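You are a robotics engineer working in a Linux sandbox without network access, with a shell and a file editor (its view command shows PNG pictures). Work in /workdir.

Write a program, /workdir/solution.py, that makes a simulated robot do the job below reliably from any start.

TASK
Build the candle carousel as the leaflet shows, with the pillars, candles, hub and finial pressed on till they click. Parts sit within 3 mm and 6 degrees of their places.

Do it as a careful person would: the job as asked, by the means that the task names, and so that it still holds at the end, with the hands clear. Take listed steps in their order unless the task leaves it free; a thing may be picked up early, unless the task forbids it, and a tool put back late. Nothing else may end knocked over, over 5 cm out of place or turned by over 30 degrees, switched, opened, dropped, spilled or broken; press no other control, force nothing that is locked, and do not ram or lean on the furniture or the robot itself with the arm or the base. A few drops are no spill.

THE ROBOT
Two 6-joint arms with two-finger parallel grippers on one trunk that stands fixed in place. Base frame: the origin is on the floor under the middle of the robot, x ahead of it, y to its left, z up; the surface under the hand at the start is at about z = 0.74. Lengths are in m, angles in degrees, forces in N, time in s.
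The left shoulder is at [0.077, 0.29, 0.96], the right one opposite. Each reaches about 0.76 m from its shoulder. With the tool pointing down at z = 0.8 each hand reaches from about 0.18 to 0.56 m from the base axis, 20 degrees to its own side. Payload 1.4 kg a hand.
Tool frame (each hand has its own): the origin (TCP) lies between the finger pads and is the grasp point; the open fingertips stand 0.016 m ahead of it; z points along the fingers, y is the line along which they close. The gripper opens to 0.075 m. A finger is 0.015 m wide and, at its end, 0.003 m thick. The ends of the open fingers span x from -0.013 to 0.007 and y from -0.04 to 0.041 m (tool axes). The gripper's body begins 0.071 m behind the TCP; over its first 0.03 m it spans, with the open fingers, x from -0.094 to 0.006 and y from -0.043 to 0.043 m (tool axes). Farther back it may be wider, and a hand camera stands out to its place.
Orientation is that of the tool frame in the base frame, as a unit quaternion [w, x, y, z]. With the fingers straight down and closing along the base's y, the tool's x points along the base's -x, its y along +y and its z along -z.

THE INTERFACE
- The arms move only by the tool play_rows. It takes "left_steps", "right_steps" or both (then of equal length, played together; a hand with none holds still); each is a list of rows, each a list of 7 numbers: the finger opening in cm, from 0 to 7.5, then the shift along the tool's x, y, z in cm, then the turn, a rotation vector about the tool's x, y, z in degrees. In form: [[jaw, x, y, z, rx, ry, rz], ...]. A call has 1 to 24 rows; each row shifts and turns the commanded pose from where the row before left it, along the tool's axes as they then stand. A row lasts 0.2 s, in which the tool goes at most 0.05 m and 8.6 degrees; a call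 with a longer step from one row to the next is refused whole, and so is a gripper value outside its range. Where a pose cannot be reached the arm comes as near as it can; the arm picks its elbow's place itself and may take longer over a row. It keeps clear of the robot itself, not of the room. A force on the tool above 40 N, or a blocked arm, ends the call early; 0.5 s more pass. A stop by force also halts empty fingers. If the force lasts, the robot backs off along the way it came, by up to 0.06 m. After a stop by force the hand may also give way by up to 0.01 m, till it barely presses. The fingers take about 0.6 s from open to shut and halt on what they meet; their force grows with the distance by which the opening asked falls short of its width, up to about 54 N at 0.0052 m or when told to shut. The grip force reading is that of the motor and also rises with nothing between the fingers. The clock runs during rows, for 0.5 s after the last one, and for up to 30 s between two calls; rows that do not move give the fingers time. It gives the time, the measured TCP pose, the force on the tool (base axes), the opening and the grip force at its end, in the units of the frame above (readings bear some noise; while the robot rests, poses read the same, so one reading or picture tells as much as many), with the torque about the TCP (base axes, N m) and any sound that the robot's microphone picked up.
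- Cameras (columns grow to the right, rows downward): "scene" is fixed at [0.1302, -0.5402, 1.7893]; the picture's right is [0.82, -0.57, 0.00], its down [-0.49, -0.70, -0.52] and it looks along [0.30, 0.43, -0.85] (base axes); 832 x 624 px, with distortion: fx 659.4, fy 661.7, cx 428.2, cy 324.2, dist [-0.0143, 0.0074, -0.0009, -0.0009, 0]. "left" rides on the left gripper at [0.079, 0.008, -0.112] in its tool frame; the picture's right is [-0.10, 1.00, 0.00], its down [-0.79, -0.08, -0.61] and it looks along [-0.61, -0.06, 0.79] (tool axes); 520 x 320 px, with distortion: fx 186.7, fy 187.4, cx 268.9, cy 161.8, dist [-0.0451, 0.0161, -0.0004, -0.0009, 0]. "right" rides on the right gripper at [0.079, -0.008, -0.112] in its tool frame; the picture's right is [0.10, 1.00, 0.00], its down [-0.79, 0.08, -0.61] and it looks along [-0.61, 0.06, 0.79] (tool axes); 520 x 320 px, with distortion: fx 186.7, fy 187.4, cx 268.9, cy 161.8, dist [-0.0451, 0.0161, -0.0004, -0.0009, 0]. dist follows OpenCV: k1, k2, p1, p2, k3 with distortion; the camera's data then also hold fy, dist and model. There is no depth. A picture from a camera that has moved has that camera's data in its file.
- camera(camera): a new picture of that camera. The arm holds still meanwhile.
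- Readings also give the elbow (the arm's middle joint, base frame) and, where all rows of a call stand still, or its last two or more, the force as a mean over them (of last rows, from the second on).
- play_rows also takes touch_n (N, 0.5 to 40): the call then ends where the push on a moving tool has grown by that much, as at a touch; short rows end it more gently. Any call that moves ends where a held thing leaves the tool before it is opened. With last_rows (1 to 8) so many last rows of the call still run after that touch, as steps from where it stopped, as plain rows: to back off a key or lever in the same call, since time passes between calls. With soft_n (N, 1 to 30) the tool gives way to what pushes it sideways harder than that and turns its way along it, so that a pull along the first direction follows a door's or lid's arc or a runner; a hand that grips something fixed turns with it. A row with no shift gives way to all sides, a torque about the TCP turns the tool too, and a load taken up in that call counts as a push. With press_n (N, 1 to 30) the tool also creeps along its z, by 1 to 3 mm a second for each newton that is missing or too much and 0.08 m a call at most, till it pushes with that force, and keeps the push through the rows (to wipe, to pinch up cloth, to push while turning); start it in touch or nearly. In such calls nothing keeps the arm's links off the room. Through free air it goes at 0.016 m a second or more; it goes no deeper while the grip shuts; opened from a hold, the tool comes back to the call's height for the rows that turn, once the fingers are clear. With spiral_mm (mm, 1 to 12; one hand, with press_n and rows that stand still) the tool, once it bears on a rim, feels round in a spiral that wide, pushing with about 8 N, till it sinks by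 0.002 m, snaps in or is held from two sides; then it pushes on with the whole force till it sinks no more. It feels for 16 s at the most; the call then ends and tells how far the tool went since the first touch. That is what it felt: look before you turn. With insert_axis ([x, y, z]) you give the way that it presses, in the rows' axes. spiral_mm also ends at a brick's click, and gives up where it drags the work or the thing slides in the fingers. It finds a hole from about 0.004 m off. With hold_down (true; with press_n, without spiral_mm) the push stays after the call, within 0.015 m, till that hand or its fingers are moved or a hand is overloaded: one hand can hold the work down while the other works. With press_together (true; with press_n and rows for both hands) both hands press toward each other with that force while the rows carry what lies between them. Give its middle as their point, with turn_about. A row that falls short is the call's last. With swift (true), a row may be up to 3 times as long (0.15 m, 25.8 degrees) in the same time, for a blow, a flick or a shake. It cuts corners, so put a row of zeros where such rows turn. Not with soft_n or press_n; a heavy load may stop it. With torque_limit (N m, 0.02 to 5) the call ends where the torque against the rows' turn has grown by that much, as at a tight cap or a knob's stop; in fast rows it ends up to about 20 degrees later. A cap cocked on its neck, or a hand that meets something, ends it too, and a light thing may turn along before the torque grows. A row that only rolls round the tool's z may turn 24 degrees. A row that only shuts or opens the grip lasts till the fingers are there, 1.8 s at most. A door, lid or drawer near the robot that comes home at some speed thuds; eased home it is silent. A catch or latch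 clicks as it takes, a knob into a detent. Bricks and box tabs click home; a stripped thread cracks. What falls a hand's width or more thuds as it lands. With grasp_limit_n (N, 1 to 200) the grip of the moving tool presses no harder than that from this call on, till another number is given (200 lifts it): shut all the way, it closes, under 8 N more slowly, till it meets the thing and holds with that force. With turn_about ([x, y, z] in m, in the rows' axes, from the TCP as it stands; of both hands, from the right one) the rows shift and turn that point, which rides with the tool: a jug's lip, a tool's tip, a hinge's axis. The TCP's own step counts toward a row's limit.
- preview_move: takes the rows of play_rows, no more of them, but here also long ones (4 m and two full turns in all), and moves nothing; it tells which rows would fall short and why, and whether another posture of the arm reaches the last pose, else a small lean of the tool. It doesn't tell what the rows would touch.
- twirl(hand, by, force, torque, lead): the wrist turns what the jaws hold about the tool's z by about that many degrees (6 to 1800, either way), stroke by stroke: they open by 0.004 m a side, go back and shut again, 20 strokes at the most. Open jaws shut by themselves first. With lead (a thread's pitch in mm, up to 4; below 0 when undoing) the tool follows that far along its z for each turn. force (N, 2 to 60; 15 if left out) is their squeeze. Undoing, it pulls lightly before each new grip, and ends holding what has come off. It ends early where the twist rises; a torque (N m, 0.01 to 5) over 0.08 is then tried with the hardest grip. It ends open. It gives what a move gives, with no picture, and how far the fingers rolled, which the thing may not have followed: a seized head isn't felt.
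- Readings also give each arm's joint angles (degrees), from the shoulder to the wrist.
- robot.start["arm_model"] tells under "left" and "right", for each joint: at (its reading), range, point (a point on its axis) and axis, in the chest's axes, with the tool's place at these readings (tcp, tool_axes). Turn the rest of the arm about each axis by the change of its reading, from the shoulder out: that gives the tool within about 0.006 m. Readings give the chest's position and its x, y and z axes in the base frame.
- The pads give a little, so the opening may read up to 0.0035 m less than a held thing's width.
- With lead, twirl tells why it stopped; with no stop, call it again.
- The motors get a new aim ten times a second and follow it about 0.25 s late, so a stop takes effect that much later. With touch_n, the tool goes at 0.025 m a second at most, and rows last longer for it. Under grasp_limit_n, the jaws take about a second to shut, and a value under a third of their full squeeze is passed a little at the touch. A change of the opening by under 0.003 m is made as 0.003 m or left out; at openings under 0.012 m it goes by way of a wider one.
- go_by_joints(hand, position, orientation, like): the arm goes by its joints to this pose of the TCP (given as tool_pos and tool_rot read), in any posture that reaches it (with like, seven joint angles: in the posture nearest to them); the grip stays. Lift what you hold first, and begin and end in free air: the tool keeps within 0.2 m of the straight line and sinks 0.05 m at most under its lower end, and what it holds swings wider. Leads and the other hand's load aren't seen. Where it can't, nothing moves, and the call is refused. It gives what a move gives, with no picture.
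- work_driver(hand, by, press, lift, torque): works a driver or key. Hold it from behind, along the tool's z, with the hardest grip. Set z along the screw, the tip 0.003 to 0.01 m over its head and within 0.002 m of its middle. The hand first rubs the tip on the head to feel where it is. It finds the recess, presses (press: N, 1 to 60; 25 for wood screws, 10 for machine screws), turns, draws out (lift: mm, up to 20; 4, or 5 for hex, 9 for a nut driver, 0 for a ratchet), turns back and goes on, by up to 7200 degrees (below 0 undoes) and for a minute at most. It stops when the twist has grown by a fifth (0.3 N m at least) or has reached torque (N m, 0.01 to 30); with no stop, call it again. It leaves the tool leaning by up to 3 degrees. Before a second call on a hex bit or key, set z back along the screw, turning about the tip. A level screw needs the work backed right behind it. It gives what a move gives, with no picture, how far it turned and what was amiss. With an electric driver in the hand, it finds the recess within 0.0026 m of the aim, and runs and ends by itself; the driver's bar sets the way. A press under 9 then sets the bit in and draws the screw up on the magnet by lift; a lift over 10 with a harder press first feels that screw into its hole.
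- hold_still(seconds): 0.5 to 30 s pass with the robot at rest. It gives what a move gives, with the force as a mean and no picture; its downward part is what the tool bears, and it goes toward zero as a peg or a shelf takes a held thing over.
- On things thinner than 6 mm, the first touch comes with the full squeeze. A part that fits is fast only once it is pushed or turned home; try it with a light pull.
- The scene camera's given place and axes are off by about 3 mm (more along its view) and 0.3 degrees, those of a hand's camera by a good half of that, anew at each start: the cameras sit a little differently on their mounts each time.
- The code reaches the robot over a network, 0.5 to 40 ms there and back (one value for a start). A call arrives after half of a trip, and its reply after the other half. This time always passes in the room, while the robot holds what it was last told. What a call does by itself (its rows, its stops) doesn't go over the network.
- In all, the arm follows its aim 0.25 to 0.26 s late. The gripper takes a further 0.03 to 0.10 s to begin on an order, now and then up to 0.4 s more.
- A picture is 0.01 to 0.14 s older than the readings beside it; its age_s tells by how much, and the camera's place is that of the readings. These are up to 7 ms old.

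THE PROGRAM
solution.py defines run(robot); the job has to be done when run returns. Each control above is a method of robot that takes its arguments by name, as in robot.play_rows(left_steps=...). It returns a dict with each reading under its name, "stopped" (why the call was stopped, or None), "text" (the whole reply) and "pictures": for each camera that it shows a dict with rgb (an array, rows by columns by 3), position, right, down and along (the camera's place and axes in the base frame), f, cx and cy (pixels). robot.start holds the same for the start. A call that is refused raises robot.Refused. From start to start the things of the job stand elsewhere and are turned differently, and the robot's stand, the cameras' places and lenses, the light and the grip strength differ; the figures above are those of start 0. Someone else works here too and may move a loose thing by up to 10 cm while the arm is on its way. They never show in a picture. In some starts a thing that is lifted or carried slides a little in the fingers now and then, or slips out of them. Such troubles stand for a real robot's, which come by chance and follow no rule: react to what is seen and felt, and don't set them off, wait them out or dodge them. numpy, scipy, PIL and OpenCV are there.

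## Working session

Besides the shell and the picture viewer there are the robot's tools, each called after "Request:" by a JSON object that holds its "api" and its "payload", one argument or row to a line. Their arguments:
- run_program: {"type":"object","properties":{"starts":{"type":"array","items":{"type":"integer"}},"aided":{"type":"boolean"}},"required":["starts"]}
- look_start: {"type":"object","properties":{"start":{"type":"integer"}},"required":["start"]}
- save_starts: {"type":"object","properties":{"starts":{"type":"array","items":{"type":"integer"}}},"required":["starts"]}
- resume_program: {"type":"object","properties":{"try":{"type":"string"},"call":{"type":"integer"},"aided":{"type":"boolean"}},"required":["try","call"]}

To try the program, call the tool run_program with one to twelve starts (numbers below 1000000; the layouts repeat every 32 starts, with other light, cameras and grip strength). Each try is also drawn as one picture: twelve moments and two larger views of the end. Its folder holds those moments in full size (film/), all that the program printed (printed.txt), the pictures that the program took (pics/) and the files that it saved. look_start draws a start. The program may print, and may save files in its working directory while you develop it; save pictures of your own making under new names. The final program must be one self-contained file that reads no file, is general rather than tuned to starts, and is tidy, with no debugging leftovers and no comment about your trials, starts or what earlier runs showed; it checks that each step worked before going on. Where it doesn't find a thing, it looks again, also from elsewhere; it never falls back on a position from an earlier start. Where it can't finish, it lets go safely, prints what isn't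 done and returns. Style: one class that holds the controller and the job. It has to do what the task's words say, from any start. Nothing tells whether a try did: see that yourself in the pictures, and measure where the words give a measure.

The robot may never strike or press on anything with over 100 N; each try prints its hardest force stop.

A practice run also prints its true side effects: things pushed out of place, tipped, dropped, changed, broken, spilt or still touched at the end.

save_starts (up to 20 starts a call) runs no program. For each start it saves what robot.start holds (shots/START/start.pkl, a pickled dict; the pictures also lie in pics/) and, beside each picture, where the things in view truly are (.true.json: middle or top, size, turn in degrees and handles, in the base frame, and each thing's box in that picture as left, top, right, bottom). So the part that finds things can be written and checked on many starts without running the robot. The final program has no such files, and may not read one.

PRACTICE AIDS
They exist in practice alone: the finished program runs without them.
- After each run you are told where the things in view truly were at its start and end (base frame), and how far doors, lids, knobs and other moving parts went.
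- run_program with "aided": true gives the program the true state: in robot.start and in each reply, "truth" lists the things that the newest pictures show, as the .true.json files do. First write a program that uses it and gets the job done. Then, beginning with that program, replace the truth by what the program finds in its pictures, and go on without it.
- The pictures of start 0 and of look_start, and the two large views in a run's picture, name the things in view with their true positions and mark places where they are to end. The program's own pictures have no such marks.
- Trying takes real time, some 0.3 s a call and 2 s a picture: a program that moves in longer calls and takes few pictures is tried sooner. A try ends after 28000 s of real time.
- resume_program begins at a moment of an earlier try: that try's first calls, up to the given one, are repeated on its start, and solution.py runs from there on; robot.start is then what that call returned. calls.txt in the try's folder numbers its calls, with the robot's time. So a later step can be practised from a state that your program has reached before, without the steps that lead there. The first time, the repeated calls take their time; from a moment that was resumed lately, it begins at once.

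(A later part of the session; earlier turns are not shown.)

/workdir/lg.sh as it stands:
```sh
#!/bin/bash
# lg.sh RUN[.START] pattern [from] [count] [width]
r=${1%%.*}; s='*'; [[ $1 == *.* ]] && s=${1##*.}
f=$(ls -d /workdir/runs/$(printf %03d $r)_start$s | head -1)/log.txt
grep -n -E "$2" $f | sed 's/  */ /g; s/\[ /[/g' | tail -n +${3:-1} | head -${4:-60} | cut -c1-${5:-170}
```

Request:
{"api": "run_program", "payload": {
  "starts": [19,20,24,25,26,27,28,29,30,31,0,1],
  "aided": true
}}

```text
start 19: the program ran to its end; ended at 1557 s after 1026 calls; force stops 0; side effects: none; picture: runs/050_start19/film.png
truly, at the start (base frame, m): carousel base middle [0.559, -0.004, 0.756], turned -96.0 degrees; turntable middle [0.443, -0.436, 0.844], turned -126.0 degrees; fir tree middle [0.365, -0.119, 0.771], turned -95.0 degrees; fir tree middle [0.321, -0.035, 0.771], turned -122.0 degrees; fir tree middle [0.577, -0.16, 0.771], turned -178.0 degrees; three-armed yoke middle [0.646, -0.403, 0.752], turned -105.0 degrees; vane middle [0.44, 0.365, 0.767], turned 0.0 degrees; vane middle [0.444, 0.251, 0.755], turned 82.0 degrees; vane middle [0.316, 0.194, 0.747], turned -87.0 degrees; vane middle [0.455, 0.485, 0.747], turned 136.0 degrees; vane middle [0.698, 0.357, 0.747], turned 14.0 degrees; vane middle [0.63, 0.208, 0.747], turned -151.0 degrees; pillar middle [0.475, -0.176, 0.825], turned -87.0 degrees; candle middle [0.42, -0.179, 0.783], turned -87.0 degrees; pillar middle [0.478, -0.228, 0.825], turned -87.0 degrees; candle middle [0.423, -0.231, 0.783], turned -87.0 degrees
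truly, at the end (base frame, m): carousel base middle [0.558, -0.004, 0.756], turned -97.0 degrees; turntable middle [0.559, -0.004, 0.844], turned 73.0 degrees; fir tree middle [0.591, -0.013, 0.801], turned 133.0 degrees; fir tree middle [0.534, -0.027, 0.801], turned 32.0 degrees; fir tree middle [0.551, 0.03, 0.802], turned -18.0 degrees; three-armed yoke middle [0.576, -0.006, 0.901], turned -97.0 degrees; vane middle [0.52, 0.056, 0.962], turned 123.0 degrees; vane middle [0.526, -0.067, 0.962], turned -117.0 degrees; vane middle [0.629, 0.0, 0.962], turned 3.0 degrees; vane middle [0.597, -0.063, 0.962], turned -57.0 degrees; vane middle [0.488, -0.007, 0.962], turned -177.0 degrees; vane middle [0.59, 0.06, 0.962], turned 63.0 degrees; pillar middle [0.631, -0.012, 0.823], turned -15.0 degrees; candle middle [0.597, -0.094, 0.797], turned -69.0 degrees; pillar middle [0.53, 0.064, 0.823], turned -105.0 degrees; candle middle [0.617, 0.075, 0.797], turned -100.0 degrees
Not done: 3 not heard to click
real 1826s robot 1557s clicks 5

start 20: the program ran to its end; ended at 969 s after 687 calls; force stops 0; side effects: none; picture: runs/050_start20/film.png
truly, at the start (base frame, m): carousel base middle [0.513, 0.17, 0.756], turned -100.0 degrees; turntable middle [0.323, -0.274, 0.844], turned 156.0 degrees; fir tree middle [0.288, 0.192, 0.771], turned -16.0 degrees; fir tree middle [0.494, -0.012, 0.771], turned -174.0 degrees; fir tree middle [0.601, -0.018, 0.771], turned 168.0 degrees; three-armed yoke middle [0.704, -0.183, 0.752], turned 89.0 degrees; vane middle [0.332, 0.609, 0.747], turned 152.0 degrees; vane middle [0.409, 0.42, 0.755], turned 180.0 degrees; vane middle [0.39, 0.365, 0.767], turned 0.0 degrees; vane middle [0.54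, 0.515, 0.767], turned 0.0 degrees; vane middle [0.604, 0.373, 0.747], turned 162.0 degrees; vane middle [0.485, 0.61, 0.747], turned 32.0 degrees; pillar middle [0.412, -0.026, 0.825], turned -96.0 degrees; candle middle [0.358, -0.021, 0.783], turned -96.0 degrees; pillar middle [0.407, -0.078, 0.825], turned -96.0 degrees; candle middle [0.353, -0.073, 0.783], turned -96.0 degrees
truly, at the end (base frame, m): carousel base middle [0.513, 0.17, 0.756], turned -100.0 degrees; turntable middle [0.513, 0.17, 0.844], turned -56.0 degrees; fir tree middle [0.544, 0.155, 0.801], turned -9.0 degrees; fir tree middle [0.485, 0.15, 0.802], turned -94.0 degrees; fir tree middle [0.511, 0.204, 0.801], turned 165.0 degrees; three-armed yoke middle [0.507, 0.188, 0.901], turned 20.0 degrees; vane middle [0.473, 0.228, 0.962], turned 125.0 degrees; vane middle [0.443, 0.164, 0.962], turned -175.0 degrees; vane middle [0.543, 0.234, 0.961], turned 65.0 degrees; vane middle [0.584, 0.176, 0.962], turned 5.0 degrees; vane middle [0.483, 0.106, 0.962], turned -115.0 degrees; vane middle [0.554, 0.112, 0.962], turned -55.0 degrees; pillar middle [0.488, 0.238, 0.823], turned -91.0 degrees; candle middle [0.547, 0.078, 0.797], turned -51.0 degrees; pillar middle [0.466, 0.114, 0.823], turned -32.0 degrees; candle middle [0.417, 0.187, 0.797], turned -81.0 degrees
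All parts are built in.
real 1290s robot 969s clicks 8

start 24: the program ran to its end; ended at 1351 s after 1000 calls; force stops 0; side effects: none; picture: runs/050_start24/film.png
truly, at the start (base frame, m): carousel base middle [0.547, -0.003, 0.756], turned -83.0 degrees; turntable middle [0.483, -0.424, 0.844], turned -107.0 degrees; fir tree middle [0.681, -0.217, 0.771], turned 157.0 degrees; fir tree middle [0.322, -0.16, 0.771], turned -6.0 degrees; fir tree middle [0.322, -0.412, 0.771], turned 168.0 degrees; three-armed yoke middle [0.79, -0.352, 0.752], turned -39.0 degrees; vane middle [0.431, 0.361, 0.753], turned 77.0 degrees; vane middle [0.31, 0.207, 0.744], turned -57.0 degrees; vane middle [0.44, 0.215, 0.767], turned 0.0 degrees; vane middle [0.566, 0.484, 0.747], turned -171.0 degrees; vane middle [0.697, 0.301, 0.747], turned 31.0 degrees; vane middle [0.59, 0.215, 0.767], turned 0.0 degrees; pillar middle [0.474, -0.172, 0.825], turned -89.0 degrees; candle middle [0.419, -0.174, 0.783], turned -89.0 degrees; pillar middle [0.475, -0.224, 0.825], turned -89.0 degrees; candle middle [0.42, -0.226, 0.783], turned -89.0 degrees
truly, at the end (base frame, m): carousel base middle [0.547, -0.002, 0.756], turned -83.0 degrees; turntable middle [0.547, -0.002, 0.844], turned 14.0 degrees; fir tree middle [0.555, -0.035, 0.801], turned -148.0 degrees; fir tree middle [0.514, 0.007, 0.802], turned 46.0 degrees; fir tree middle [0.571, 0.021, 0.802], turned -44.0 degrees; three-armed yoke middle [0.536, 0.012, 0.901], turned 37.0 degrees; vane middle [0.516, -0.066, 0.961], turned -116.0 degrees; vane middle [0.476, -0.008, 0.962], turned -176.0 degrees; vane middle [0.578, 0.062, 0.962], turned 64.0 degrees; vane middle [0.587,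 -0.061, 0.962], turned -56.0 degrees; vane middle [0.507, 0.056, 0.962], turned 124.0 degrees; vane middle [0.618, 0.003, 0.962], turned 4.0 degrees; pillar middle [0.619, 0.007, 0.823], turned -108.0 degrees; candle middle [0.585, 0.088, 0.797], turned -98.0 degrees; pillar middle [0.503, 0.056, 0.823], turned -108.0 degrees; candle middle [0.45, -0.015, 0.797], turned -91.0 degrees
All parts are built in.
real 1678s robot 1351s clicks 8

start 25: the program ran to its end; ended at 556 s after 294 calls; force stops 0; side effects: carousel tree1 on the floor; picture: runs/050_start25/film.png
truly, at the start (base frame, m): carousel base middle [0.51, 0.092, 0.756], turned -89.0 degrees; turntable middle [0.458, -0.414, 0.83], turned -10.0 degrees; fir tree middle [0.532, -0.088, 0.771], turned 162.0 degrees; fir tree middle [0.318, -0.219, 0.771], turned -29.0 degrees; fir tree middle [0.326, -0.263, 0.771], turned 180.0 degrees; three-armed yoke middle [0.721, -0.209, 0.752], turned 114.0 degrees; vane middle [0.523, 0.601, 0.747], turned 103.0 degrees; vane middle [0.448, 0.373, 0.767], turned -2.0 degrees; vane middle [0.445, 0.298, 0.767], turned -2.0 degrees; vane middle [0.732, 0.456, 0.747], turned 22.0 degrees; vane middle [0.648, 0.221, 0.747], turned -80.0 degrees; vane middle [0.637, 0.342, 0.747], turned -27.0 degrees; pillar middle [0.446, -0.065, 0.825], turned -88.0 degrees; candle middle [0.391, -0.067, 0.783], turned -88.0 degrees; pillar middle [0.448, -0.117, 0.825], turned -88.0 degrees; candle middle [0.393, -0.118, 0.783], turned -88.0 degrees
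truly, at the end (base frame, m): carousel base middle [0.51, 0.092, 0.756], turned -89.0 degrees; turntable middle [0.508, 0.095, 0.845], turned 54.0 degrees; fir tree middle [0.478, 0.08, 0.801], turned 87.0 degrees; fir tree middle [0.513, 0.128, 0.801], turned 166.0 degrees; three-armed yoke middle [0.721, -0.209, 0.752], turned 114.0 degrees; vane middle [0.523, 0.601, 0.747], turned 103.0 degrees; vane middle [0.448, 0.373, 0.767], turned -2.0 degrees; vane middle [0.445, 0.298, 0.767], turned -2.0 degrees; vane middle [0.812, 0.406, 0.747], turned 98.0 degrees; vane middle [0.594, 0.19, 0.747], turned -33.0 degrees; vane middle [0.634, 0.271, 0.747], turned 28.0 degrees; pillar middle [0.446, -0.065, 0.825], turned -88.0 degrees; candle middle [0.391, -0.067, 0.783], turned -88.0 degrees; pillar middle [0.448, -0.117, 0.825], turned -88.0 degrees; candle middle [0.393, -0.118, 0.783], turned -88.0 degrees; pillar middle [0.45, -0.169, 0.825], turned -88.0 degrees
Not done: 1 x tree not built in, 3 x pillar not built in, 3 x candle not built in, 1 x yoke not built in, 1 x hub not built in, 6 x vane not built in, 1 x finial not built in
real 626s robot 556s clicks 0

start 26: the program ran to its end; ended at 1340 s after 939 calls; force stops 0; side effects: none; picture: runs/050_start26/film.png
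truly, at the start (base frame, m): carousel base middle [0.552, 0.097, 0.756], turned -82.0 degrees; turntable middle [0.415, -0.317, 0.844], turned -152.0 degrees; fir tree middle [0.534, -0.074, 0.771], turned 128.0 degrees; fir tree middle [0.569, -0.356, 0.771], turned 113.0 degrees; fir tree middle [0.366, -0.024, 0.771], turned -154.0 degrees; three-armed yoke middle [0.611, -0.222, 0.752], turned 82.0 degrees; vane middle [0.44, 0.465, 0.767], turned 0.0 degrees; vane middle [0.316, 0.322, 0.747], turned 55.0 degrees; vane middle [0.44, 0.315, 0.767], turned 0.0 degrees; vane middle [0.65, 0.302, 0.747], turned -28.0 degrees; vane middle [0.593, 0.522, 0.747], turned 141.0 degrees; vane middle [0.452, 0.598, 0.747], turned 157.0 degrees; pillar middle [0.473, -0.078, 0.825], turned -90.0 degrees; candle middle [0.418, -0.078, 0.783], turned -90.0 degrees; pillar middle [0.473, -0.13, 0.825], turned -90.0 degrees; candle middle [0.418, -0.13, 0.783], turned -90.0 degrees
truly, at the end (base frame, m): carousel base middle [0.552, 0.097, 0.756], turned -82.0 degrees; turntable middle [0.552, 0.097, 0.844], turned 54.0 degrees; fir tree middle [0.521, 0.083, 0.802], turned 20.0 degrees; fir tree middle [0.556, 0.131, 0.801], turned -29.0 degrees; fir tree middle [0.58, 0.077, 0.801], turned 31.0 degrees; three-armed yoke middle [0.541, 0.112, 0.901], turned 38.0 degrees; vane middle [0.539, 0.028, 0.962], turned -101.0 degrees; vane middle [0.485, 0.074, 0.962], turned -161.0 degrees; vane middle [0.606, 0.051, 0.962], turned -41.0 degrees; vane middle [0.619, 0.121, 0.962], turned 19.0 degrees; vane middle [0.565, 0.167, 0.962], turned 79.0 degrees; vane middle [0.499, 0.144, 0.962], turned 139.0 degrees; pillar middle [0.625, 0.107, 0.823], turned -113.0 degrees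; candle middle [0.589, 0.188, 0.797], turned -97.0 degrees; pillar middle [0.508, 0.155, 0.823], turned -86.0 degrees; candle middle [0.612, 0.02, 0.797], turned -42.0 degrees
All parts are built in.
real 1697s robot 1340s clicks 8

start 27: the program ran to its end; ended at 1827 s after 1002 calls; force stops 0; side effects: carousel rails tipped; carousel rails is still touched; carousel vane1 is still touched; picture: runs/050_start27/film.png
truly, at the start (base frame, m): carousel base middle [0.437, 0.013, 0.756], turned -85.0 degrees; turntable middle [0.219, -0.403, 0.83], turned -27.0 degrees; fir tree middle [0.264, 0.047, 0.771], turned 109.0 degrees; fir tree middle [0.218, 0.008, 0.771], turned -33.0 degrees; fir tree middle [0.226, -0.23, 0.771], turned -49.0 degrees; three-armed yoke middle [0.536, -0.278, 0.752], turned -31.0 degrees; vane middle [0.348, 0.349, 0.767], turned -1.0 degrees; vane middle [0.346, 0.274, 0.767], turned -1.0 degrees; vane middle [0.344, 0.199, 0.767], turned -1.0 degrees; vane middle [0.605, 0.233, 0.747], turned 41.0 degrees; vane middle [0.219, 0.313, 0.747], turned 114.0 degrees; vane middle [0.459, 0.495, 0.747], turned -174.0 degrees; pillar middle [0.373, -0.178, 0.825], turned -90.0 degrees; candle middle [0.318, -0.178, 0.783], turned -90.0 degrees; pillar middle [0.373, -0.23, 0.825], turned -90.0 degrees; candle middle [0.318, -0.23, 0.783], turned -90.0 degrees
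truly, at the end (base frame, m): carousel base middle [0.46, 0.032, 0.756], turned -76.0 degrees; turntable middle [0.459, 0.033, 0.845], turned -80.0 degrees; fir tree middle [0.471, 0.064, 0.801], turned 87.0 degrees; fir tree middle [0.426, 0.027, 0.801], turned 110.0 degrees; three-armed yoke middle [0.447, 0.046, 0.902], turned 44.0 degrees; vane middle [0.316, 0.151, 0.749], turned -77.0 degrees; vane middle [0.539, -0.104, 0.83], turned -137.0 degrees; vane middle [0.39, 0.015, 0.961], turned -164.0 degrees; vane middle [0.509, -0.016, 0.962], turned -44.0 degrees; vane middle [0.408, 0.083, 0.961], turned 136.0 degrees; vane middle [0.476, 0.102, 0.961], turned 76.0 degrees; pillar middle [0.531, 0.051, 0.824], turned -102.0 degrees; candle middle [0.365, 0.008, 0.797], turned -74.0 degrees; pillar middle [0.44, -0.038, 0.824], turned -33.0 degrees; pillar middle [0.409, 0.084, 0.824], turned -129.0 degrees; candle middle [0.486, 0.127, 0.797], turned -92.0 degrees
HALT ('TROUBLE', Trouble('something keeps the jaws from the vane'))
real 2371s robot 1827s clicks 4

start 28: the program ran to its end; ended at 1142 s after 820 calls; force stops 0; side effects: none; picture: runs/050_start28/film.png
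truly, at the start (base frame, m): carousel base middle [0.443, 0.005, 0.756], turned -83.0 degrees; turntable middle [0.324, -0.532, 0.83], turned 5.0 degrees; fir tree middle [0.247, 0.03, 0.771], turned -157.0 degrees; fir tree middle [0.443, -0.212, 0.771], turned -1.0 degrees; fir tree middle [0.256, -0.104, 0.771], turned -108.0 degrees; three-armed yoke middle [0.551, -0.416, 0.752], turned -98.0 degrees; vane middle [0.202, 0.3, 0.744], turned -67.0 degrees; vane middle [0.358, 0.377, 0.752], turned -81.0 degrees; vane middle [0.34, 0.215, 0.767], turned 0.0 degrees; vane middle [0.555, 0.436, 0.747], turned 5.0 degrees; vane middle [0.646, 0.276, 0.747], turned 127.0 degrees; vane middle [0.482, 0.16, 0.747], turned 29.0 degrees; pillar middle [0.381, -0.203, 0.825], turned -104.0 degrees; candle middle [0.327, -0.19, 0.783], turned -104.0 degrees; pillar middle [0.368, -0.254, 0.825], turned -104.0 degrees; candle middle [0.315, -0.24, 0.783], turned -104.0 degrees
truly, at the end (base frame, m): carousel base middle [0.443, 0.004, 0.756], turned -83.0 degrees; turntable middle [0.443, 0.004, 0.844], turned 65.0 degrees; fir tree middle [0.44, 0.038, 0.801], turned 15.0 degrees; fir tree middle [0.415, -0.015, 0.802], turned -117.0 degrees; fir tree middle [0.474, -0.01, 0.801], turned 141.0 degrees; three-armed yoke middle [0.431, 0.019, 0.901], turned 37.0 degrees; vane middle [0.374, 0.022, 0.962], turned 165.0 degrees; vane middle [0.493, 0.055, 0.962], turned 45.0 degrees; vane middle [0.511, -0.014, 0.962], turned -15.0 degrees; vane middle [0.393, -0.046, 0.962], turned -135.0 degrees; vane middle [0.424, 0.073, 0.962], turned 105.0 degrees; vane middle [0.462, -0.064, 0.962], turned -75.0 degrees; pillar middle [0.399, 0.063, 0.823], turned -69.0 degrees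; candle middle [0.481, 0.095, 0.797], turned -100.0 degrees; pillar middle [0.414, -0.063, 0.823], turned -88.0 degrees; candle middle [0.346, -0.007, 0.797], turned -38.0 degrees
All parts are built in.
real 1499s robot 1142s clicks 8

start 29: the program ran to its end; ended at 1423 s after 1116 calls; force stops 0; side effects: none; picture: runs/050_start29/film.png
truly, at the start (base frame, m): carousel base middle [0.415, 0.039, 0.756], turned -95.0 degrees; turntable middle [0.362, -0.422, 0.83], turned 179.0 degrees; fir tree middle [0.479, -0.135, 0.771], turned -148.0 degrees; fir tree middle [0.21, -0.356, 0.771], turned 99.0 degrees; fir tree middle [0.213, -0.106, 0.771], turned 63.0 degrees; three-armed yoke middle [0.625, -0.297, 0.752], turned -105.0 degrees; vane middle [0.372, 0.525, 0.747], turned 173.0 degrees; vane middle [0.357, 0.335, 0.755], turned 19.0 degrees; vane middle [0.41, 0.236, 0.764], turned -3.0 degrees; vane middle [0.591, 0.463, 0.747], turned -101.0 degrees; vane middle [0.49, 0.34, 0.767], turned 0.0 degrees; vane middle [0.24, 0.314, 0.747], turned 109.0 degrees; pillar middle [0.373, -0.128, 0.825], turned -90.0 degrees; candle middle [0.318, -0.128, 0.783], turned -90.0 degrees; pillar middle [0.373, -0.18, 0.825], turned -90.0 degrees; candle middle [0.318, -0.18, 0.783], turned -90.0 degrees
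truly, at the end (base frame, m): carousel base middle [0.415, 0.039, 0.756], turned -95.0 degrees; turntable middle [0.415, 0.038, 0.844], turned 101.0 degrees; fir tree middle [0.449, 0.045, 0.801], turned -82.0 degrees; fir tree middle [0.404, 0.006, 0.801], turned -43.0 degrees; fir tree middle [0.393, 0.064, 0.801], turned 118.0 degrees; three-armed yoke middle [0.433, 0.036, 0.901], turned -95.0 degrees; vane middle [0.347, 0.018, 0.962], turned -164.0 degrees; vane middle [0.364, 0.087, 0.962], turned 136.0 degrees; vane middle [0.432, 0.107, 0.962], turned 77.0 degrees; vane middle [0.467, -0.01, 0.962], turned -44.0 degrees; vane middle [0.483, 0.059, 0.962], turned 16.0 degrees; vane middle [0.398, -0.03, 0.962], turned -103.0 degrees; pillar middle [0.488, 0.032, 0.823], turned -10.0 degrees; candle middle [0.456, -0.05, 0.797], turned -80.0 degrees; pillar middle [0.385, 0.105, 0.823], turned -76.0 degrees; candle middle [0.472, 0.119, 0.797], turned -69.0 degrees
All parts are built in.
real 1754s robot 1423s clicks 8

start 30: the program ran to its end; ended at 1529 s after 951 calls; force stops 0; side effects: none; picture: runs/050_start30/film.png
truly, at the start (base frame, m): carousel base middle [0.55, -0.003, 0.756], turned -88.0 degrees; turntable middle [0.404, -0.506, 0.838], turned 38.0 degrees; fir tree middle [0.369, -0.144, 0.771], turned -71.0 degrees; fir tree middle [0.62, -0.203, 0.771], turned 158.0 degrees; fir tree middle [0.313, -0.269, 0.771], turned 166.0 degrees; three-armed yoke middle [0.664, -0.361, 0.752], turned 18.0 degrees; vane middle [0.462, 0.386, 0.752], turned -28.0 degrees; vane middle [0.44, 0.29, 0.767], turned 0.0 degrees; vane middle [0.44, 0.215, 0.767], turned 0.0 degrees; vane middle [0.76, 0.288, 0.747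], turned -13.0 degrees; vane middle [0.59, 0.29, 0.767], turned 0.0 degrees; vane middle [0.613, 0.19, 0.747], turned -69.0 degrees; pillar middle [0.516, -0.186, 0.825], turned -92.0 degrees; candle middle [0.461, -0.185, 0.783], turned -92.0 degrees; pillar middle [0.515, -0.238, 0.825], turned -92.0 degrees; candle middle [0.46, -0.237, 0.783], turned -92.0 degrees
truly, at the end (base frame, m): carousel base middle [0.55, -0.003, 0.756], turned -88.0 degrees; turntable middle [0.55, -0.003, 0.844], turned -10.0 degrees; fir tree middle [0.582, 0.008, 0.802], turned -165.0 degrees; fir tree middle [0.544, -0.037, 0.801], turned 167.0 degrees; fir tree middle [0.524, 0.019, 0.801], turned 174.0 degrees; three-armed yoke middle [0.54, 0.012, 0.901], turned 32.0 degrees; vane middle [0.483, -0.026, 0.962], turned -161.0 degrees; vane middle [0.617, 0.02, 0.962], turned 19.0 degrees; vane middle [0.603, -0.05, 0.962], turned -41.0 degrees; vane middle [0.496, 0.043, 0.962], turned 139.0 degrees; vane middle [0.563, 0.066, 0.962], turned 79.0 degrees; vane middle [0.536, -0.073, 0.962], turned -101.0 degrees; pillar middle [0.623, -0.001, 0.823], turned -124.0 degrees; candle middle [0.602, -0.087, 0.797], turned -43.0 degrees; pillar middle [0.512, 0.059, 0.823], turned -110.0 degrees; candle middle [0.597, 0.083, 0.797], turned -103.0 degrees
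Not done: 1 not heard to click
real 1846s robot 1529s clicks 7

start 31: the program ran to its end; ended at 1193 s after 928 calls; force stops 0; side effects: none; picture: runs/050_start31/film.png
truly, at the start (base frame, m): carousel base middle [0.522, 0.107, 0.756], turned -72.0 degrees; turntable middle [0.411, -0.412, 0.838], turned 78.0 degrees; fir tree middle [0.469, -0.216, 0.771], turned 8.0 degrees; fir tree middle [0.296, -0.025, 0.771], turned 19.0 degrees; fir tree middle [0.557, -0.116, 0.771], turned 131.0 degrees; three-armed yoke middle [0.612, -0.28, 0.752], turned -162.0 degrees; vane middle [0.354, 0.589, 0.747], turned -77.0 degrees; vane middle [0.4, 0.414, 0.755], turned 45.0 degrees; vane middle [0.263, 0.216, 0.747], turned -97.0 degrees; vane middle [0.59, 0.488, 0.747], turned 38.0 degrees; vane middle [0.54, 0.39, 0.767], turned 0.0 degrees; vane middle [0.54, 0.315, 0.767], turned 0.0 degrees; pillar middle [0.423, -0.078, 0.825], turned -90.0 degrees; candle middle [0.368, -0.078, 0.783], turned -90.0 degrees; pillar middle [0.423, -0.13, 0.825], turned -90.0 degrees; candle middle [0.368, -0.13, 0.783], turned -90.0 degrees
truly, at the end (base frame, m): carousel base middle [0.522, 0.107, 0.756], turned -72.0 degrees; turntable middle [0.522, 0.108, 0.844], turned -122.0 degrees; fir tree middle [0.493, 0.125, 0.802], turned -139.0 degrees; fir tree middle [0.521, 0.073, 0.801], turned -105.0 degrees; three-armed yoke middle [0.518, 0.089, 0.901], turned 168.0 degrees; vane middle [0.549, 0.173, 0.962], turned 68.0 degrees; vane middle [0.565, 0.051, 0.962], turned -52.0 degrees; vane middle [0.479, 0.163, 0.962], turned 128.0 degrees; vane middle [0.592, 0.117, 0.962], turned 8.0 degrees; vane middle [0.495, 0.042, 0.962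], turned -112.0 degrees; vane middle [0.452, 0.098, 0.962], turned -172.0 degrees; pillar middle [0.507, 0.036, 0.823], turned -55.0 degrees; candle middle [0.429, 0.076, 0.797], turned -62.0 degrees; pillar middle [0.467, 0.156, 0.823], turned -78.0 degrees; candle middle [0.595, 0.042, 0.797], turned -67.0 degrees; pillar middle [0.591, 0.13, 0.823], turned -147.0 degrees
All parts are built in.
real 1441s robot 1193s clicks 8

start 0: the program ran to its end; ended at 1454 s after 1046 calls; force stops 0; side effects: none; picture: runs/050_start0/film.png
truly, at the start (base frame, m): carousel base middle [0.504, 0.101, 0.756], turned -93.0 degrees; turntable middle [0.311, -0.35, 0.83], turned -70.0 degrees; fir tree middle [0.485, -0.121, 0.771], turned -172.0 degrees; fir tree middle [0.272, 0.006, 0.771], turned 43.0 degrees; fir tree middle [0.299, -0.045, 0.771], turned -175.0 degrees; three-armed yoke middle [0.622, -0.37, 0.752], turned -167.0 degrees; vane middle [0.405, 0.566, 0.747], turned 64.0 degrees; vane middle [0.381, 0.321, 0.752], turned 61.0 degrees; vane middle [0.593, 0.293, 0.747], turned 10.0 degrees; vane middle [0.642, 0.541, 0.747], turned -177.0 degrees; vane middle [0.54, 0.39, 0.767], turned 0.0 degrees; vane middle [0.705, 0.375, 0.747], turned -95.0 degrees; pillar middle [0.428, -0.088, 0.825], turned -92.0 degrees; candle middle [0.373, -0.086, 0.783], turned -92.0 degrees; pillar middle [0.426, -0.14, 0.825], turned -92.0 degrees; candle middle [0.371, -0.138, 0.783], turned -92.0 degrees
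truly, at the end (base frame, m): carousel base middle [0.504, 0.101, 0.756], turned -92.0 degrees; turntable middle [0.504, 0.101, 0.844], turned 161.0 degrees; fir tree middle [0.47, 0.095, 0.801], turned 90.0 degrees; fir tree middle [0.515, 0.134, 0.801], turned -7.0 degrees; fir tree middle [0.526, 0.076, 0.801], turned 86.0 degrees; three-armed yoke middle [0.522, 0.101, 0.901], turned -92.0 degrees; vane middle [0.437, 0.076, 0.962], turned -159.0 degrees; vane middle [0.448, 0.146, 0.962], turned 141.0 degrees; vane middle [0.559, 0.057, 0.962], turned -39.0 degrees; vane middle [0.514, 0.172, 0.962], turned 81.0 degrees; vane middle [0.492, 0.032, 0.962], turned -99.0 degrees; vane middle [0.57, 0.127, 0.962], turned 21.0 degrees; pillar middle [0.47, 0.166, 0.823], turned -79.0 degrees; candle middle [0.556, 0.184, 0.797], turned -110.0 degrees; pillar middle [0.577, 0.098, 0.823], turned -155.0 degrees; candle middle [0.406, 0.106, 0.797], turned -55.0 degrees
All parts are built in.
real 1745s robot 1454s clicks 8

start 1: the program ran to its end; ended at 1289 s after 823 calls; force stops 0; side effects: none; picture: runs/050_start1/film.png
truly, at the start (base frame, m): carousel base middle [0.461, 0.112, 0.756], turned -83.0 degrees; turntable middle [0.363, -0.421, 0.83], turned 88.0 degrees; fir tree middle [0.464, -0.14, 0.771], turned 153.0 degrees; fir tree middle [0.223, -0.295, 0.771], turned 89.0 degrees; fir tree middle [0.376, -0.248, 0.751], turned -176.0 degrees; three-armed yoke middle [0.627, -0.281, 0.752], turned 162.0 degrees; vane middle [0.299, 0.591, 0.747], turned -157.0 degrees; vane middle [0.34, 0.39, 0.767], turned 0.0 degrees; vane middle [0.201, 0.334, 0.747], turned -81.0 degrees; vane middle [0.575, 0.588, 0.747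], turned 144.0 degrees; vane middle [0.601, 0.389, 0.747], turned 17.0 degrees; vane middle [0.49, 0.315, 0.767], turned 0.0 degrees; pillar middle [0.386, -0.059, 0.825], turned -88.0 degrees; candle middle [0.331, -0.06, 0.783], turned -88.0 degrees; pillar middle [0.387, -0.111, 0.825], turned -88.0 degrees; candle middle [0.332, -0.112, 0.783], turned -88.0 degrees
truly, at the end (base frame, m): carousel base middle [0.461, 0.112, 0.756], turned -83.0 degrees; turntable middle [0.461, 0.113, 0.844], turned -85.0 degrees; fir tree middle [0.427, 0.109, 0.802], turned -98.0 degrees; fir tree middle [0.48, 0.085, 0.801], turned -41.0 degrees; fir tree middle [0.475, 0.143, 0.801], turned 77.0 degrees; three-armed yoke middle [0.453, 0.095, 0.901], turned 157.0 degrees; vane middle [0.41, 0.162, 0.962], turned 136.0 degrees; vane middle [0.444, 0.044, 0.962], turned -104.0 degrees; vane middle [0.512, 0.063, 0.962], turned -44.0 degrees; vane middle [0.393, 0.093, 0.962], turned -164.0 degrees; vane middle [0.478, 0.181, 0.962], turned 76.0 degrees; vane middle [0.529, 0.133, 0.962], turned 16.0 degrees; pillar middle [0.417, 0.17, 0.823], turned -87.0 degrees; candle middle [0.499, 0.203, 0.797], turned -32.0 degrees; pillar middle [0.433, 0.045, 0.823], turned -111.0 degrees; candle middle [0.364, 0.1, 0.797], turned -66.0 degrees
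All parts are built in.
real 1699s robot 1289s clicks 8
```

```bash
cd /workdir; cp -r src src_v50; ./lg.sh 50.19 'MOVE|TROUBLE|POKE|REPRESS|heard|push |home' 1 400 130 | awk -F: '$1>300' | cut -d: -f2- | sed 's/play //; s/{.firm.: True} //' | head -120
```

```text
[475] MOVE candle right cost 0.6 from [414.4 -283.9 746.1] to base [449.7 5.9 759.9] grip [0. 0. 45.] [0.5 0. -0.9] [0. 1. 0.]
[515] home [0.4 0.8 1.3] [0.1 -0.2 -0.1] soft 5.5
[520] r 21 at [447.6 3.4 806. ] w 12.6 heard: snap
[520] push 16 [0.9 -1.4 -1.4] 1
[522] MOVE yoke right cost 4.9 from [616. -398.8 739.7] to base [547.9 -4.8 887.7] grip [0. 0. 19.] [0. 0.8 -0.6] [-1. 0. 0.]
[568] r 1 at [540.5 -2.7 920.6] w 26.9 heard: pop
[569] r 1 at [540.8 -3.1 918.5] w 26.9 heard: pop
[570] r 1 at [540.5 -2.7 917.1] w 26.9 heard: snap
[571] home [0.8 -0.2 1.8] [0. 0.2 0.3] soft 7.9
[573] REPRESS pillar [619.9 -13.7 746.8] 7 2 1 -0.2
[588] push 15.0 [-2.6 -1.6 -2. ] 0
[593] push 20.0 [-0.9 0.7 -1.9] 0
[595] REPRESS pillar [503.3 -63.2 747.1] 7 2 1 -0.2
[606] push 15 [-0.3 -1.1 -1.6] 0
[611] push 20 [-1.6 -1.6 -0.2] 0
[613] REPRESS pillar [518.6 62.6 746.8] 7 2 1 -0.0
[629] l 20 at [519.4 58.4 914.3] w 0.0 heard: snap
[629] push 15 [0.8 2.5 -1.7] 1
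[631] MOVE hub right cost 1.7 from [346.5 45.9 740. ] to turntable [547.5 -4. 930.9] grip [0. 0. 20.] [0.6 0. -0.8] [0. 1. 0.]
[662] home [-0.7 -0.4 1.6] [-0.3 0.3 -0. ] soft 8.0
[667] push 15 [-1.2 -0. -0.8] 0
[672] r 23 at [543.4 -8.4 956.3] w 54.7 heard: pop, pop
[672] push 19 [0.5 -0.8 -0.2] 0
[677] r 23 at [540.8 -9.7 953.9] w 54.7 heard: pop, snap
[677] push 23 [-2.1 -2.1 -2.6] 1
[680] REPRESS pillar [620.2 -13.9 746.5] 9 5 3 -0.2
[695] r 20 at [608.5 -14.7 912.1] w 0.0 heard: snap
[695] push 15.0 [1.1 -1.5 0.1] 1
[697] r 7 at [590.3 -30.6 950.1] w 0.0 heard: pop
[697] REPRESS pillar [502.9 -63.1 746.9] 10 6 3 -0.3
[708] r 20 at [500.4 -54.7 913. ] w 0.0 heard: snap
[708] push 15 [-1.8 -0.3 -1.6] 1
[710] REPRESS pillar [518.3 62.4 746.6] 11 6 2 -0.0
[728] l 20 at [516.7 56.9 913.6] w 0.0 heard: snap
[728] push 15 [-1. 0.9 -0.5] 1
[730] REPRESS pillar [620. -13.8 746.4] 12 6 1 -0.2
[750] push 15.0 [-0.1 1.3 1.3] 0
[755] r 23 at [606.6 -12.2 912.3] w 0.0 heard: snap
[755] push 20.0 [-0. 0.9 0.4] 1
[757] MOVE vane left cost 0.4 from [376.4 363.3 764.5] to hub [561.2 -17.6 959.9] grip [24. 0. 5.4] [0.8 0. -0.6] [0. 1. 0.]
[790] l 1 at [572.8 -28.7 981.4] w 9.0 heard: pop, pop, pop
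[812] home [0.1 -0.7 4.4] [-0.1 -0.1 0. ] soft 10.5
[813] push 2.5 [-3.3 1.3 -3.8] 0
[816] REPRESS pillar [620. -13.7 746.3] 13 9 3 -0.1
[830] l 20 at [606.4 -6.8 909.1] w 0.0 heard: snap
[830] push 15.0 [-0.2 1.1 -1.7] 1
[832] REPRESS pillar [503. -62.9 746.9] 14 9 2 -0.4
[852] r 20 at [505.9 -64.6 912.8] w 0.0 heard: snap
[852] push 15 [-1.3 0.2 -0.2] 1
[854] REPRESS pillar [518.2 62.5 746.6] 15 9 1 -0.1
[875] l 20 at [519.4 67. 911.7] w 0.0 heard: snap
[875] push 15 [-1.2 1. -1.5] 1
[877] MOVE vane right cost 3.1 from [300.6 243.6 752.1] to hub [530.6 -10.4 959.7] grip [24. 0. 5.4] [-0.6 0.2 -0.7] askew tur
[932] home [1.5 -0.7 1.5] [0.1 -0.3 -0.1] soft 7.2
[934] push 2.5 [-0.6 -0.7 -0. ] 0
[936] MOVE vane left cost 3.6 from [481.4 448.9 750.9] to hub [534.7 7.5 959.6] grip [24. 0. 5.4] [-0.6 0.2 -0.7] askew turns 
[990] home [0.6 -0.5 0.7] [-0. -0.2 0.1] soft 7.6
[992] push 2.5 [-0.4 -0.3 -0.2] 0
[994] MOVE vane right cost 4.9 from [426.8 198.3 759.5] to hub [551.7 12.7 959.8] grip [24. 0. 5.4] [0.9 0.1 -0.5] askew turns
[1048] home [0.1 -0.1 0.9] [-0.5 0.3 -0.4] soft 8.7
[1050] push 2.5 [-0.3 -0.8 -0.4] 0
[1052] MOVE vane left cost 12.7 from [663.7 231.9 751.2] to table [597.1 517.9 752.3] grip [8. 0. 5.4] [-0.5 0.4 -0.8] askew [
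[1101] POKE vane -60 cost 0.3
[1129] POKE vane -60 cost 0.3
[1150] MOVE vane left cost 3.2 from [592. 518.6 751.3] to hub [530.9 2.8 959.5] grip [24. 0. 5.4] [-0.6 0.2 -0.7] askew turns 
[1186] l 1 at [502.6 13.4 980.5] w 9.0 heard: pop, pop, pop
[1186] home [2. -0.8 1.3] [0.1 0.1 0.2] soft 7.6
[1188] push 2.5 [1.2 0. -0.8] 0
[1191] REPRESS pillar [619.6 -14. 746.2] 16 12 3 0.0
[1191] POKE vane 30 cost 0.4
[1207] REPRESS pillar [503.2 -63.1 747.1] 16 12 3 -0.3
[1227] r 20 at [509. -70.1 908.2] w 0.0 heard: snap
[1227] push 15 [0.4 -0.4 -0.4] 1
[1228] REPRESS pillar [518.2 62.4 746.7] 17 12 2 -0.1
[1248] push 15.0 [1.9 -1.3 3.6] 0
[1253] l 23 at [514.3 67.4 904.5] w 0.0 heard: snap
[1253] push 19.8 [1.5 1.5 -0.9] 1
[1254] REPRESS pillar [619.6 -13.7 746.3] 18 12 1 0.1
[1276] r 20 at [614.2 -26.3 902.7] w 0.0 heard: snap
[1276] push 15.0 [-1. -0. -3.6] 1
[1278] MOVE vane left cost 14.0 from [769.5 241.8 751.2] to table [545.3 511. 752.3] grip [8. 0. 5.4] [0.2 -0.2 -0.9] askew tu
[1328] POKE vane -60 cost 0.3
[1356] MOVE vane left cost 5.7 from [588.6 673.7 752.4] to table [458. 439.5 752.3] grip [7. 0. 5.4] [-0.5 0.4 -0.8] askew tur
[1391] TROUBLE the jaws missed the vane
[1404] TROUBLE the hands cannot get at the vane
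[1404] POKE vane -60 cost 0.3
[1432] MOVE vane left cost 4.1 from [574.6 708.7 751.3] to hub [529.7 -5.3 959.8] grip [24. 0. 5.4] [-0.6 0.2 -0.7] askew turn
[1475] home [-0.5 0.5 2.2] [0.2 0.1 0.1] soft 7.3
[1477] push 2.5 [0.3 -0. -1.8] 0
[1479] MOVE finial right cost 5.2 from [572.9 -221. 747.8] to hub [547.7 -5. 959.6] grip [0. 0. 20.] [0.9 0. -0.3] [0. 1. 0.]
[1515] home [0.2 -0.4 1.3] [0.1 0.1 -0.2] soft 8.4
[1519] push 14.0 [-0.2 -0.1 0.9] 0
[1524] r 23 at [534.1 -2. 980.4] w 17.5 heard: snap
[1524] push 18.0 [-0.4 -0.5 -0.5] 1
[1525] r 1 at [534.5 -1.1 980. ] w 31.5 heard: pop, pop
[1526] r 4 at [499.4 8.2 988.7] w 31.5 heard: pop
[1526] REPRESS pillar [620.1 -13.9 746.3] 20 15 3 0.0
[1526] TROUBLE no finger gets at the yoke
```

```bash
cd /workdir; ./lg.sh 50.30 'MOVE|TROUBLE|POKE|REPRESS|heard|push ' 1 400 110 | awk -F: '$1>380' | cut -d: -f2- | sed 's/play //; s/{.firm.: True} //' | grep -v "push 2.5" | head -100
```

```text
[632] push 15 [-1. -0.4 -1.7] 1
[634] MOVE hub right cost 1.7 from [356.7 132.5 740.1] to turntable [547.8 7.6 931. ] grip [0. 0. 20.] [0.
[672] push 15 [-1.5 0. -0.3] 0
[678] push 19 [-0.2 -0. -0.2] 0
[683] r 23 at [542.9 4.5 953.6] w 54.9 heard: snap
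[683] push 23 [-1.4 -0.3 -2.2] 1
[685] MOVE vane left cost 0.3 from [384.4 225. 765.4] to hub [564.7 -1.2 959.9] grip [24. 0. 5.4] [0.8 0. 
[725] POKE vane -60 cost 1.1
[737] MOVE vane left cost 0.5 from [384.5 300.5 764.9] to hub [564.6 -2.1 960.1] grip [24. 0. 5.4] [0.8 0.
[784] POKE vane -60 cost 0.7
[809] MOVE vane left cost 2.0 from [534.1 300.1 765.2] to hub [565.5 0.4 960. ] grip [24. 0. 5.4] [0.8 0. 
[854] MOVE vane left cost 11.7 from [589.4 248.3 751.8] to table [341.7 50. 752.3] grip [8. 0. 5.4] [0.3 0
[892] MOVE vane left cost 3.6 from [340.9 50.6 752.4] to hub [529.8 10.8 960.1] grip [24. 0. 5.4] [-0.6 0.
[934] MOVE vane left cost 12.5 from [411.9 420.5 753. ] to table [465.8 439.5 752.3] grip [8. 0. 5.4] [0.3
[983] POKE vane 45 cost 0.3
[1005] MOVE vane left cost 3.0 from [467.9 440.3 752.7] to hub [533.4 15.8 960.2] grip [24. 0. 5.4] [-0.6 
[1041] MOVE vane left cost 14.4 from [704.3 308.2 752.7] to table [498.1 523.9 752.3] grip [8. 0. 5.4] [0.
[1083] MOVE vane left cost 10.3 from [438.1 459.6 752. ] to table [548.8 511. 752.3] grip [8. 0. 5.4] [0.2
[1129] POKE vane 60 cost 0.3
[1152] MOVE vane left cost 3.4 from [542.2 507. 752.4] to hub [535.2 18. 960.3] grip [24. 0. 5.4] [-0.6 0.
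[1194] l 4 at [514.6 38.3 1008.4] w 8.8 heard: pop, pop
[1207] REPRESS pillar [512.4 -57.2 747.5] 10 5 2 -0.4
[1226] push 15.0 [1.8 -1.1 2.6] 0
[1231] push 20.0 [1.3 0.8 1.3] 0
[1233] REPRESS pillar [620.3 9.3 747. ] 10 5 2 -0.4
[1233] TROUBLE no finger gets at the yoke
[1233] REPRESS pillar [508.5 69.1 747.3] 10 5 2 -0.2
[1256] l 20 at [502.6 75.9 906.1] w 0.0 heard: snap
[1256] push 15 [-0.8 0.5 -2.5] 1
[1258] REPRESS pillar [512.3 -57.3 747.5] 11 5 1 -0.5
[1276] push 15.0 [-0.5 0.5 0.8] 0
[1282] push 20.0 [-0.3 1. 0.1] 0
[1283] REPRESS pillar [620.1 9.1 747. ] 11 5 1 -0.4
[1283] TROUBLE no finger gets at the yoke
[1283] REPRESS pillar [508.5 69.2 747.5] 11 5 1 -0.2
[1308] push 15 [-1.7 0.2 -1. ] 0
[1313] push 20 [-0.9 0.6 -3.2] 0
[1315] REPRESS candle [598.5 -76.7 760.6] 11 5 1 0.5
[1335] push 20 [-0.1 -0. -0.1] 0
[1340] push 24 [-0.3 -0.2 -0.2] 0
[1344] push 28 [-0.6 0.1 -0.7] 0
[1347] REPRESS candle [594.1 92.8 760.3] 11 5 1 0.5
[1370] push 20 [-0.3 0. -0. ] 0
[1375] push 24 [-0.4 0.1 -0.4] 0
[1379] push 28 [-1.1 -0.3 -0.6] 0
[1381] REPRESS candle [449.4 4.3 761.1] 11 5 1 1.0
[1408] push 20 [-1.8 1.5 -0.9] 0
[1413] push 24 [-0.6 0.1 -0.6] 0
[1419] push 28 [-0.3 -0.4 -0.4] 0
[1421] REPRESS hub [548.1 6.4 930.4] 11 5 1 -0.5
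[1421] REPRESS pillar [512.4 -57.3 747.1] 11 5 1 -0.4
[1444] push 15.0 [0.5 -0.5 0.6] 0
[1449] push 20.0 [1.7 -0.2 1.6] 0
[1451] REPRESS pillar [620.5 9.5 746.5] 11 5 1 -0.4
[1451] TROUBLE no finger gets at the yoke
[1451] MOVE finial right cost 6.1 from [378.9 -24.1 748.9] to hub [548.1 6.1 959.7] grip [0. 0. 20.] [0.9 
[1495] push 14.0 [-0.2 -0.6 -0.3] 0
[1500] r 23 at [534.8 9.9 982.3] w 17.5 heard: snap
[1500] push 18.0 [-0.4 1.6 -1.9] 1
```

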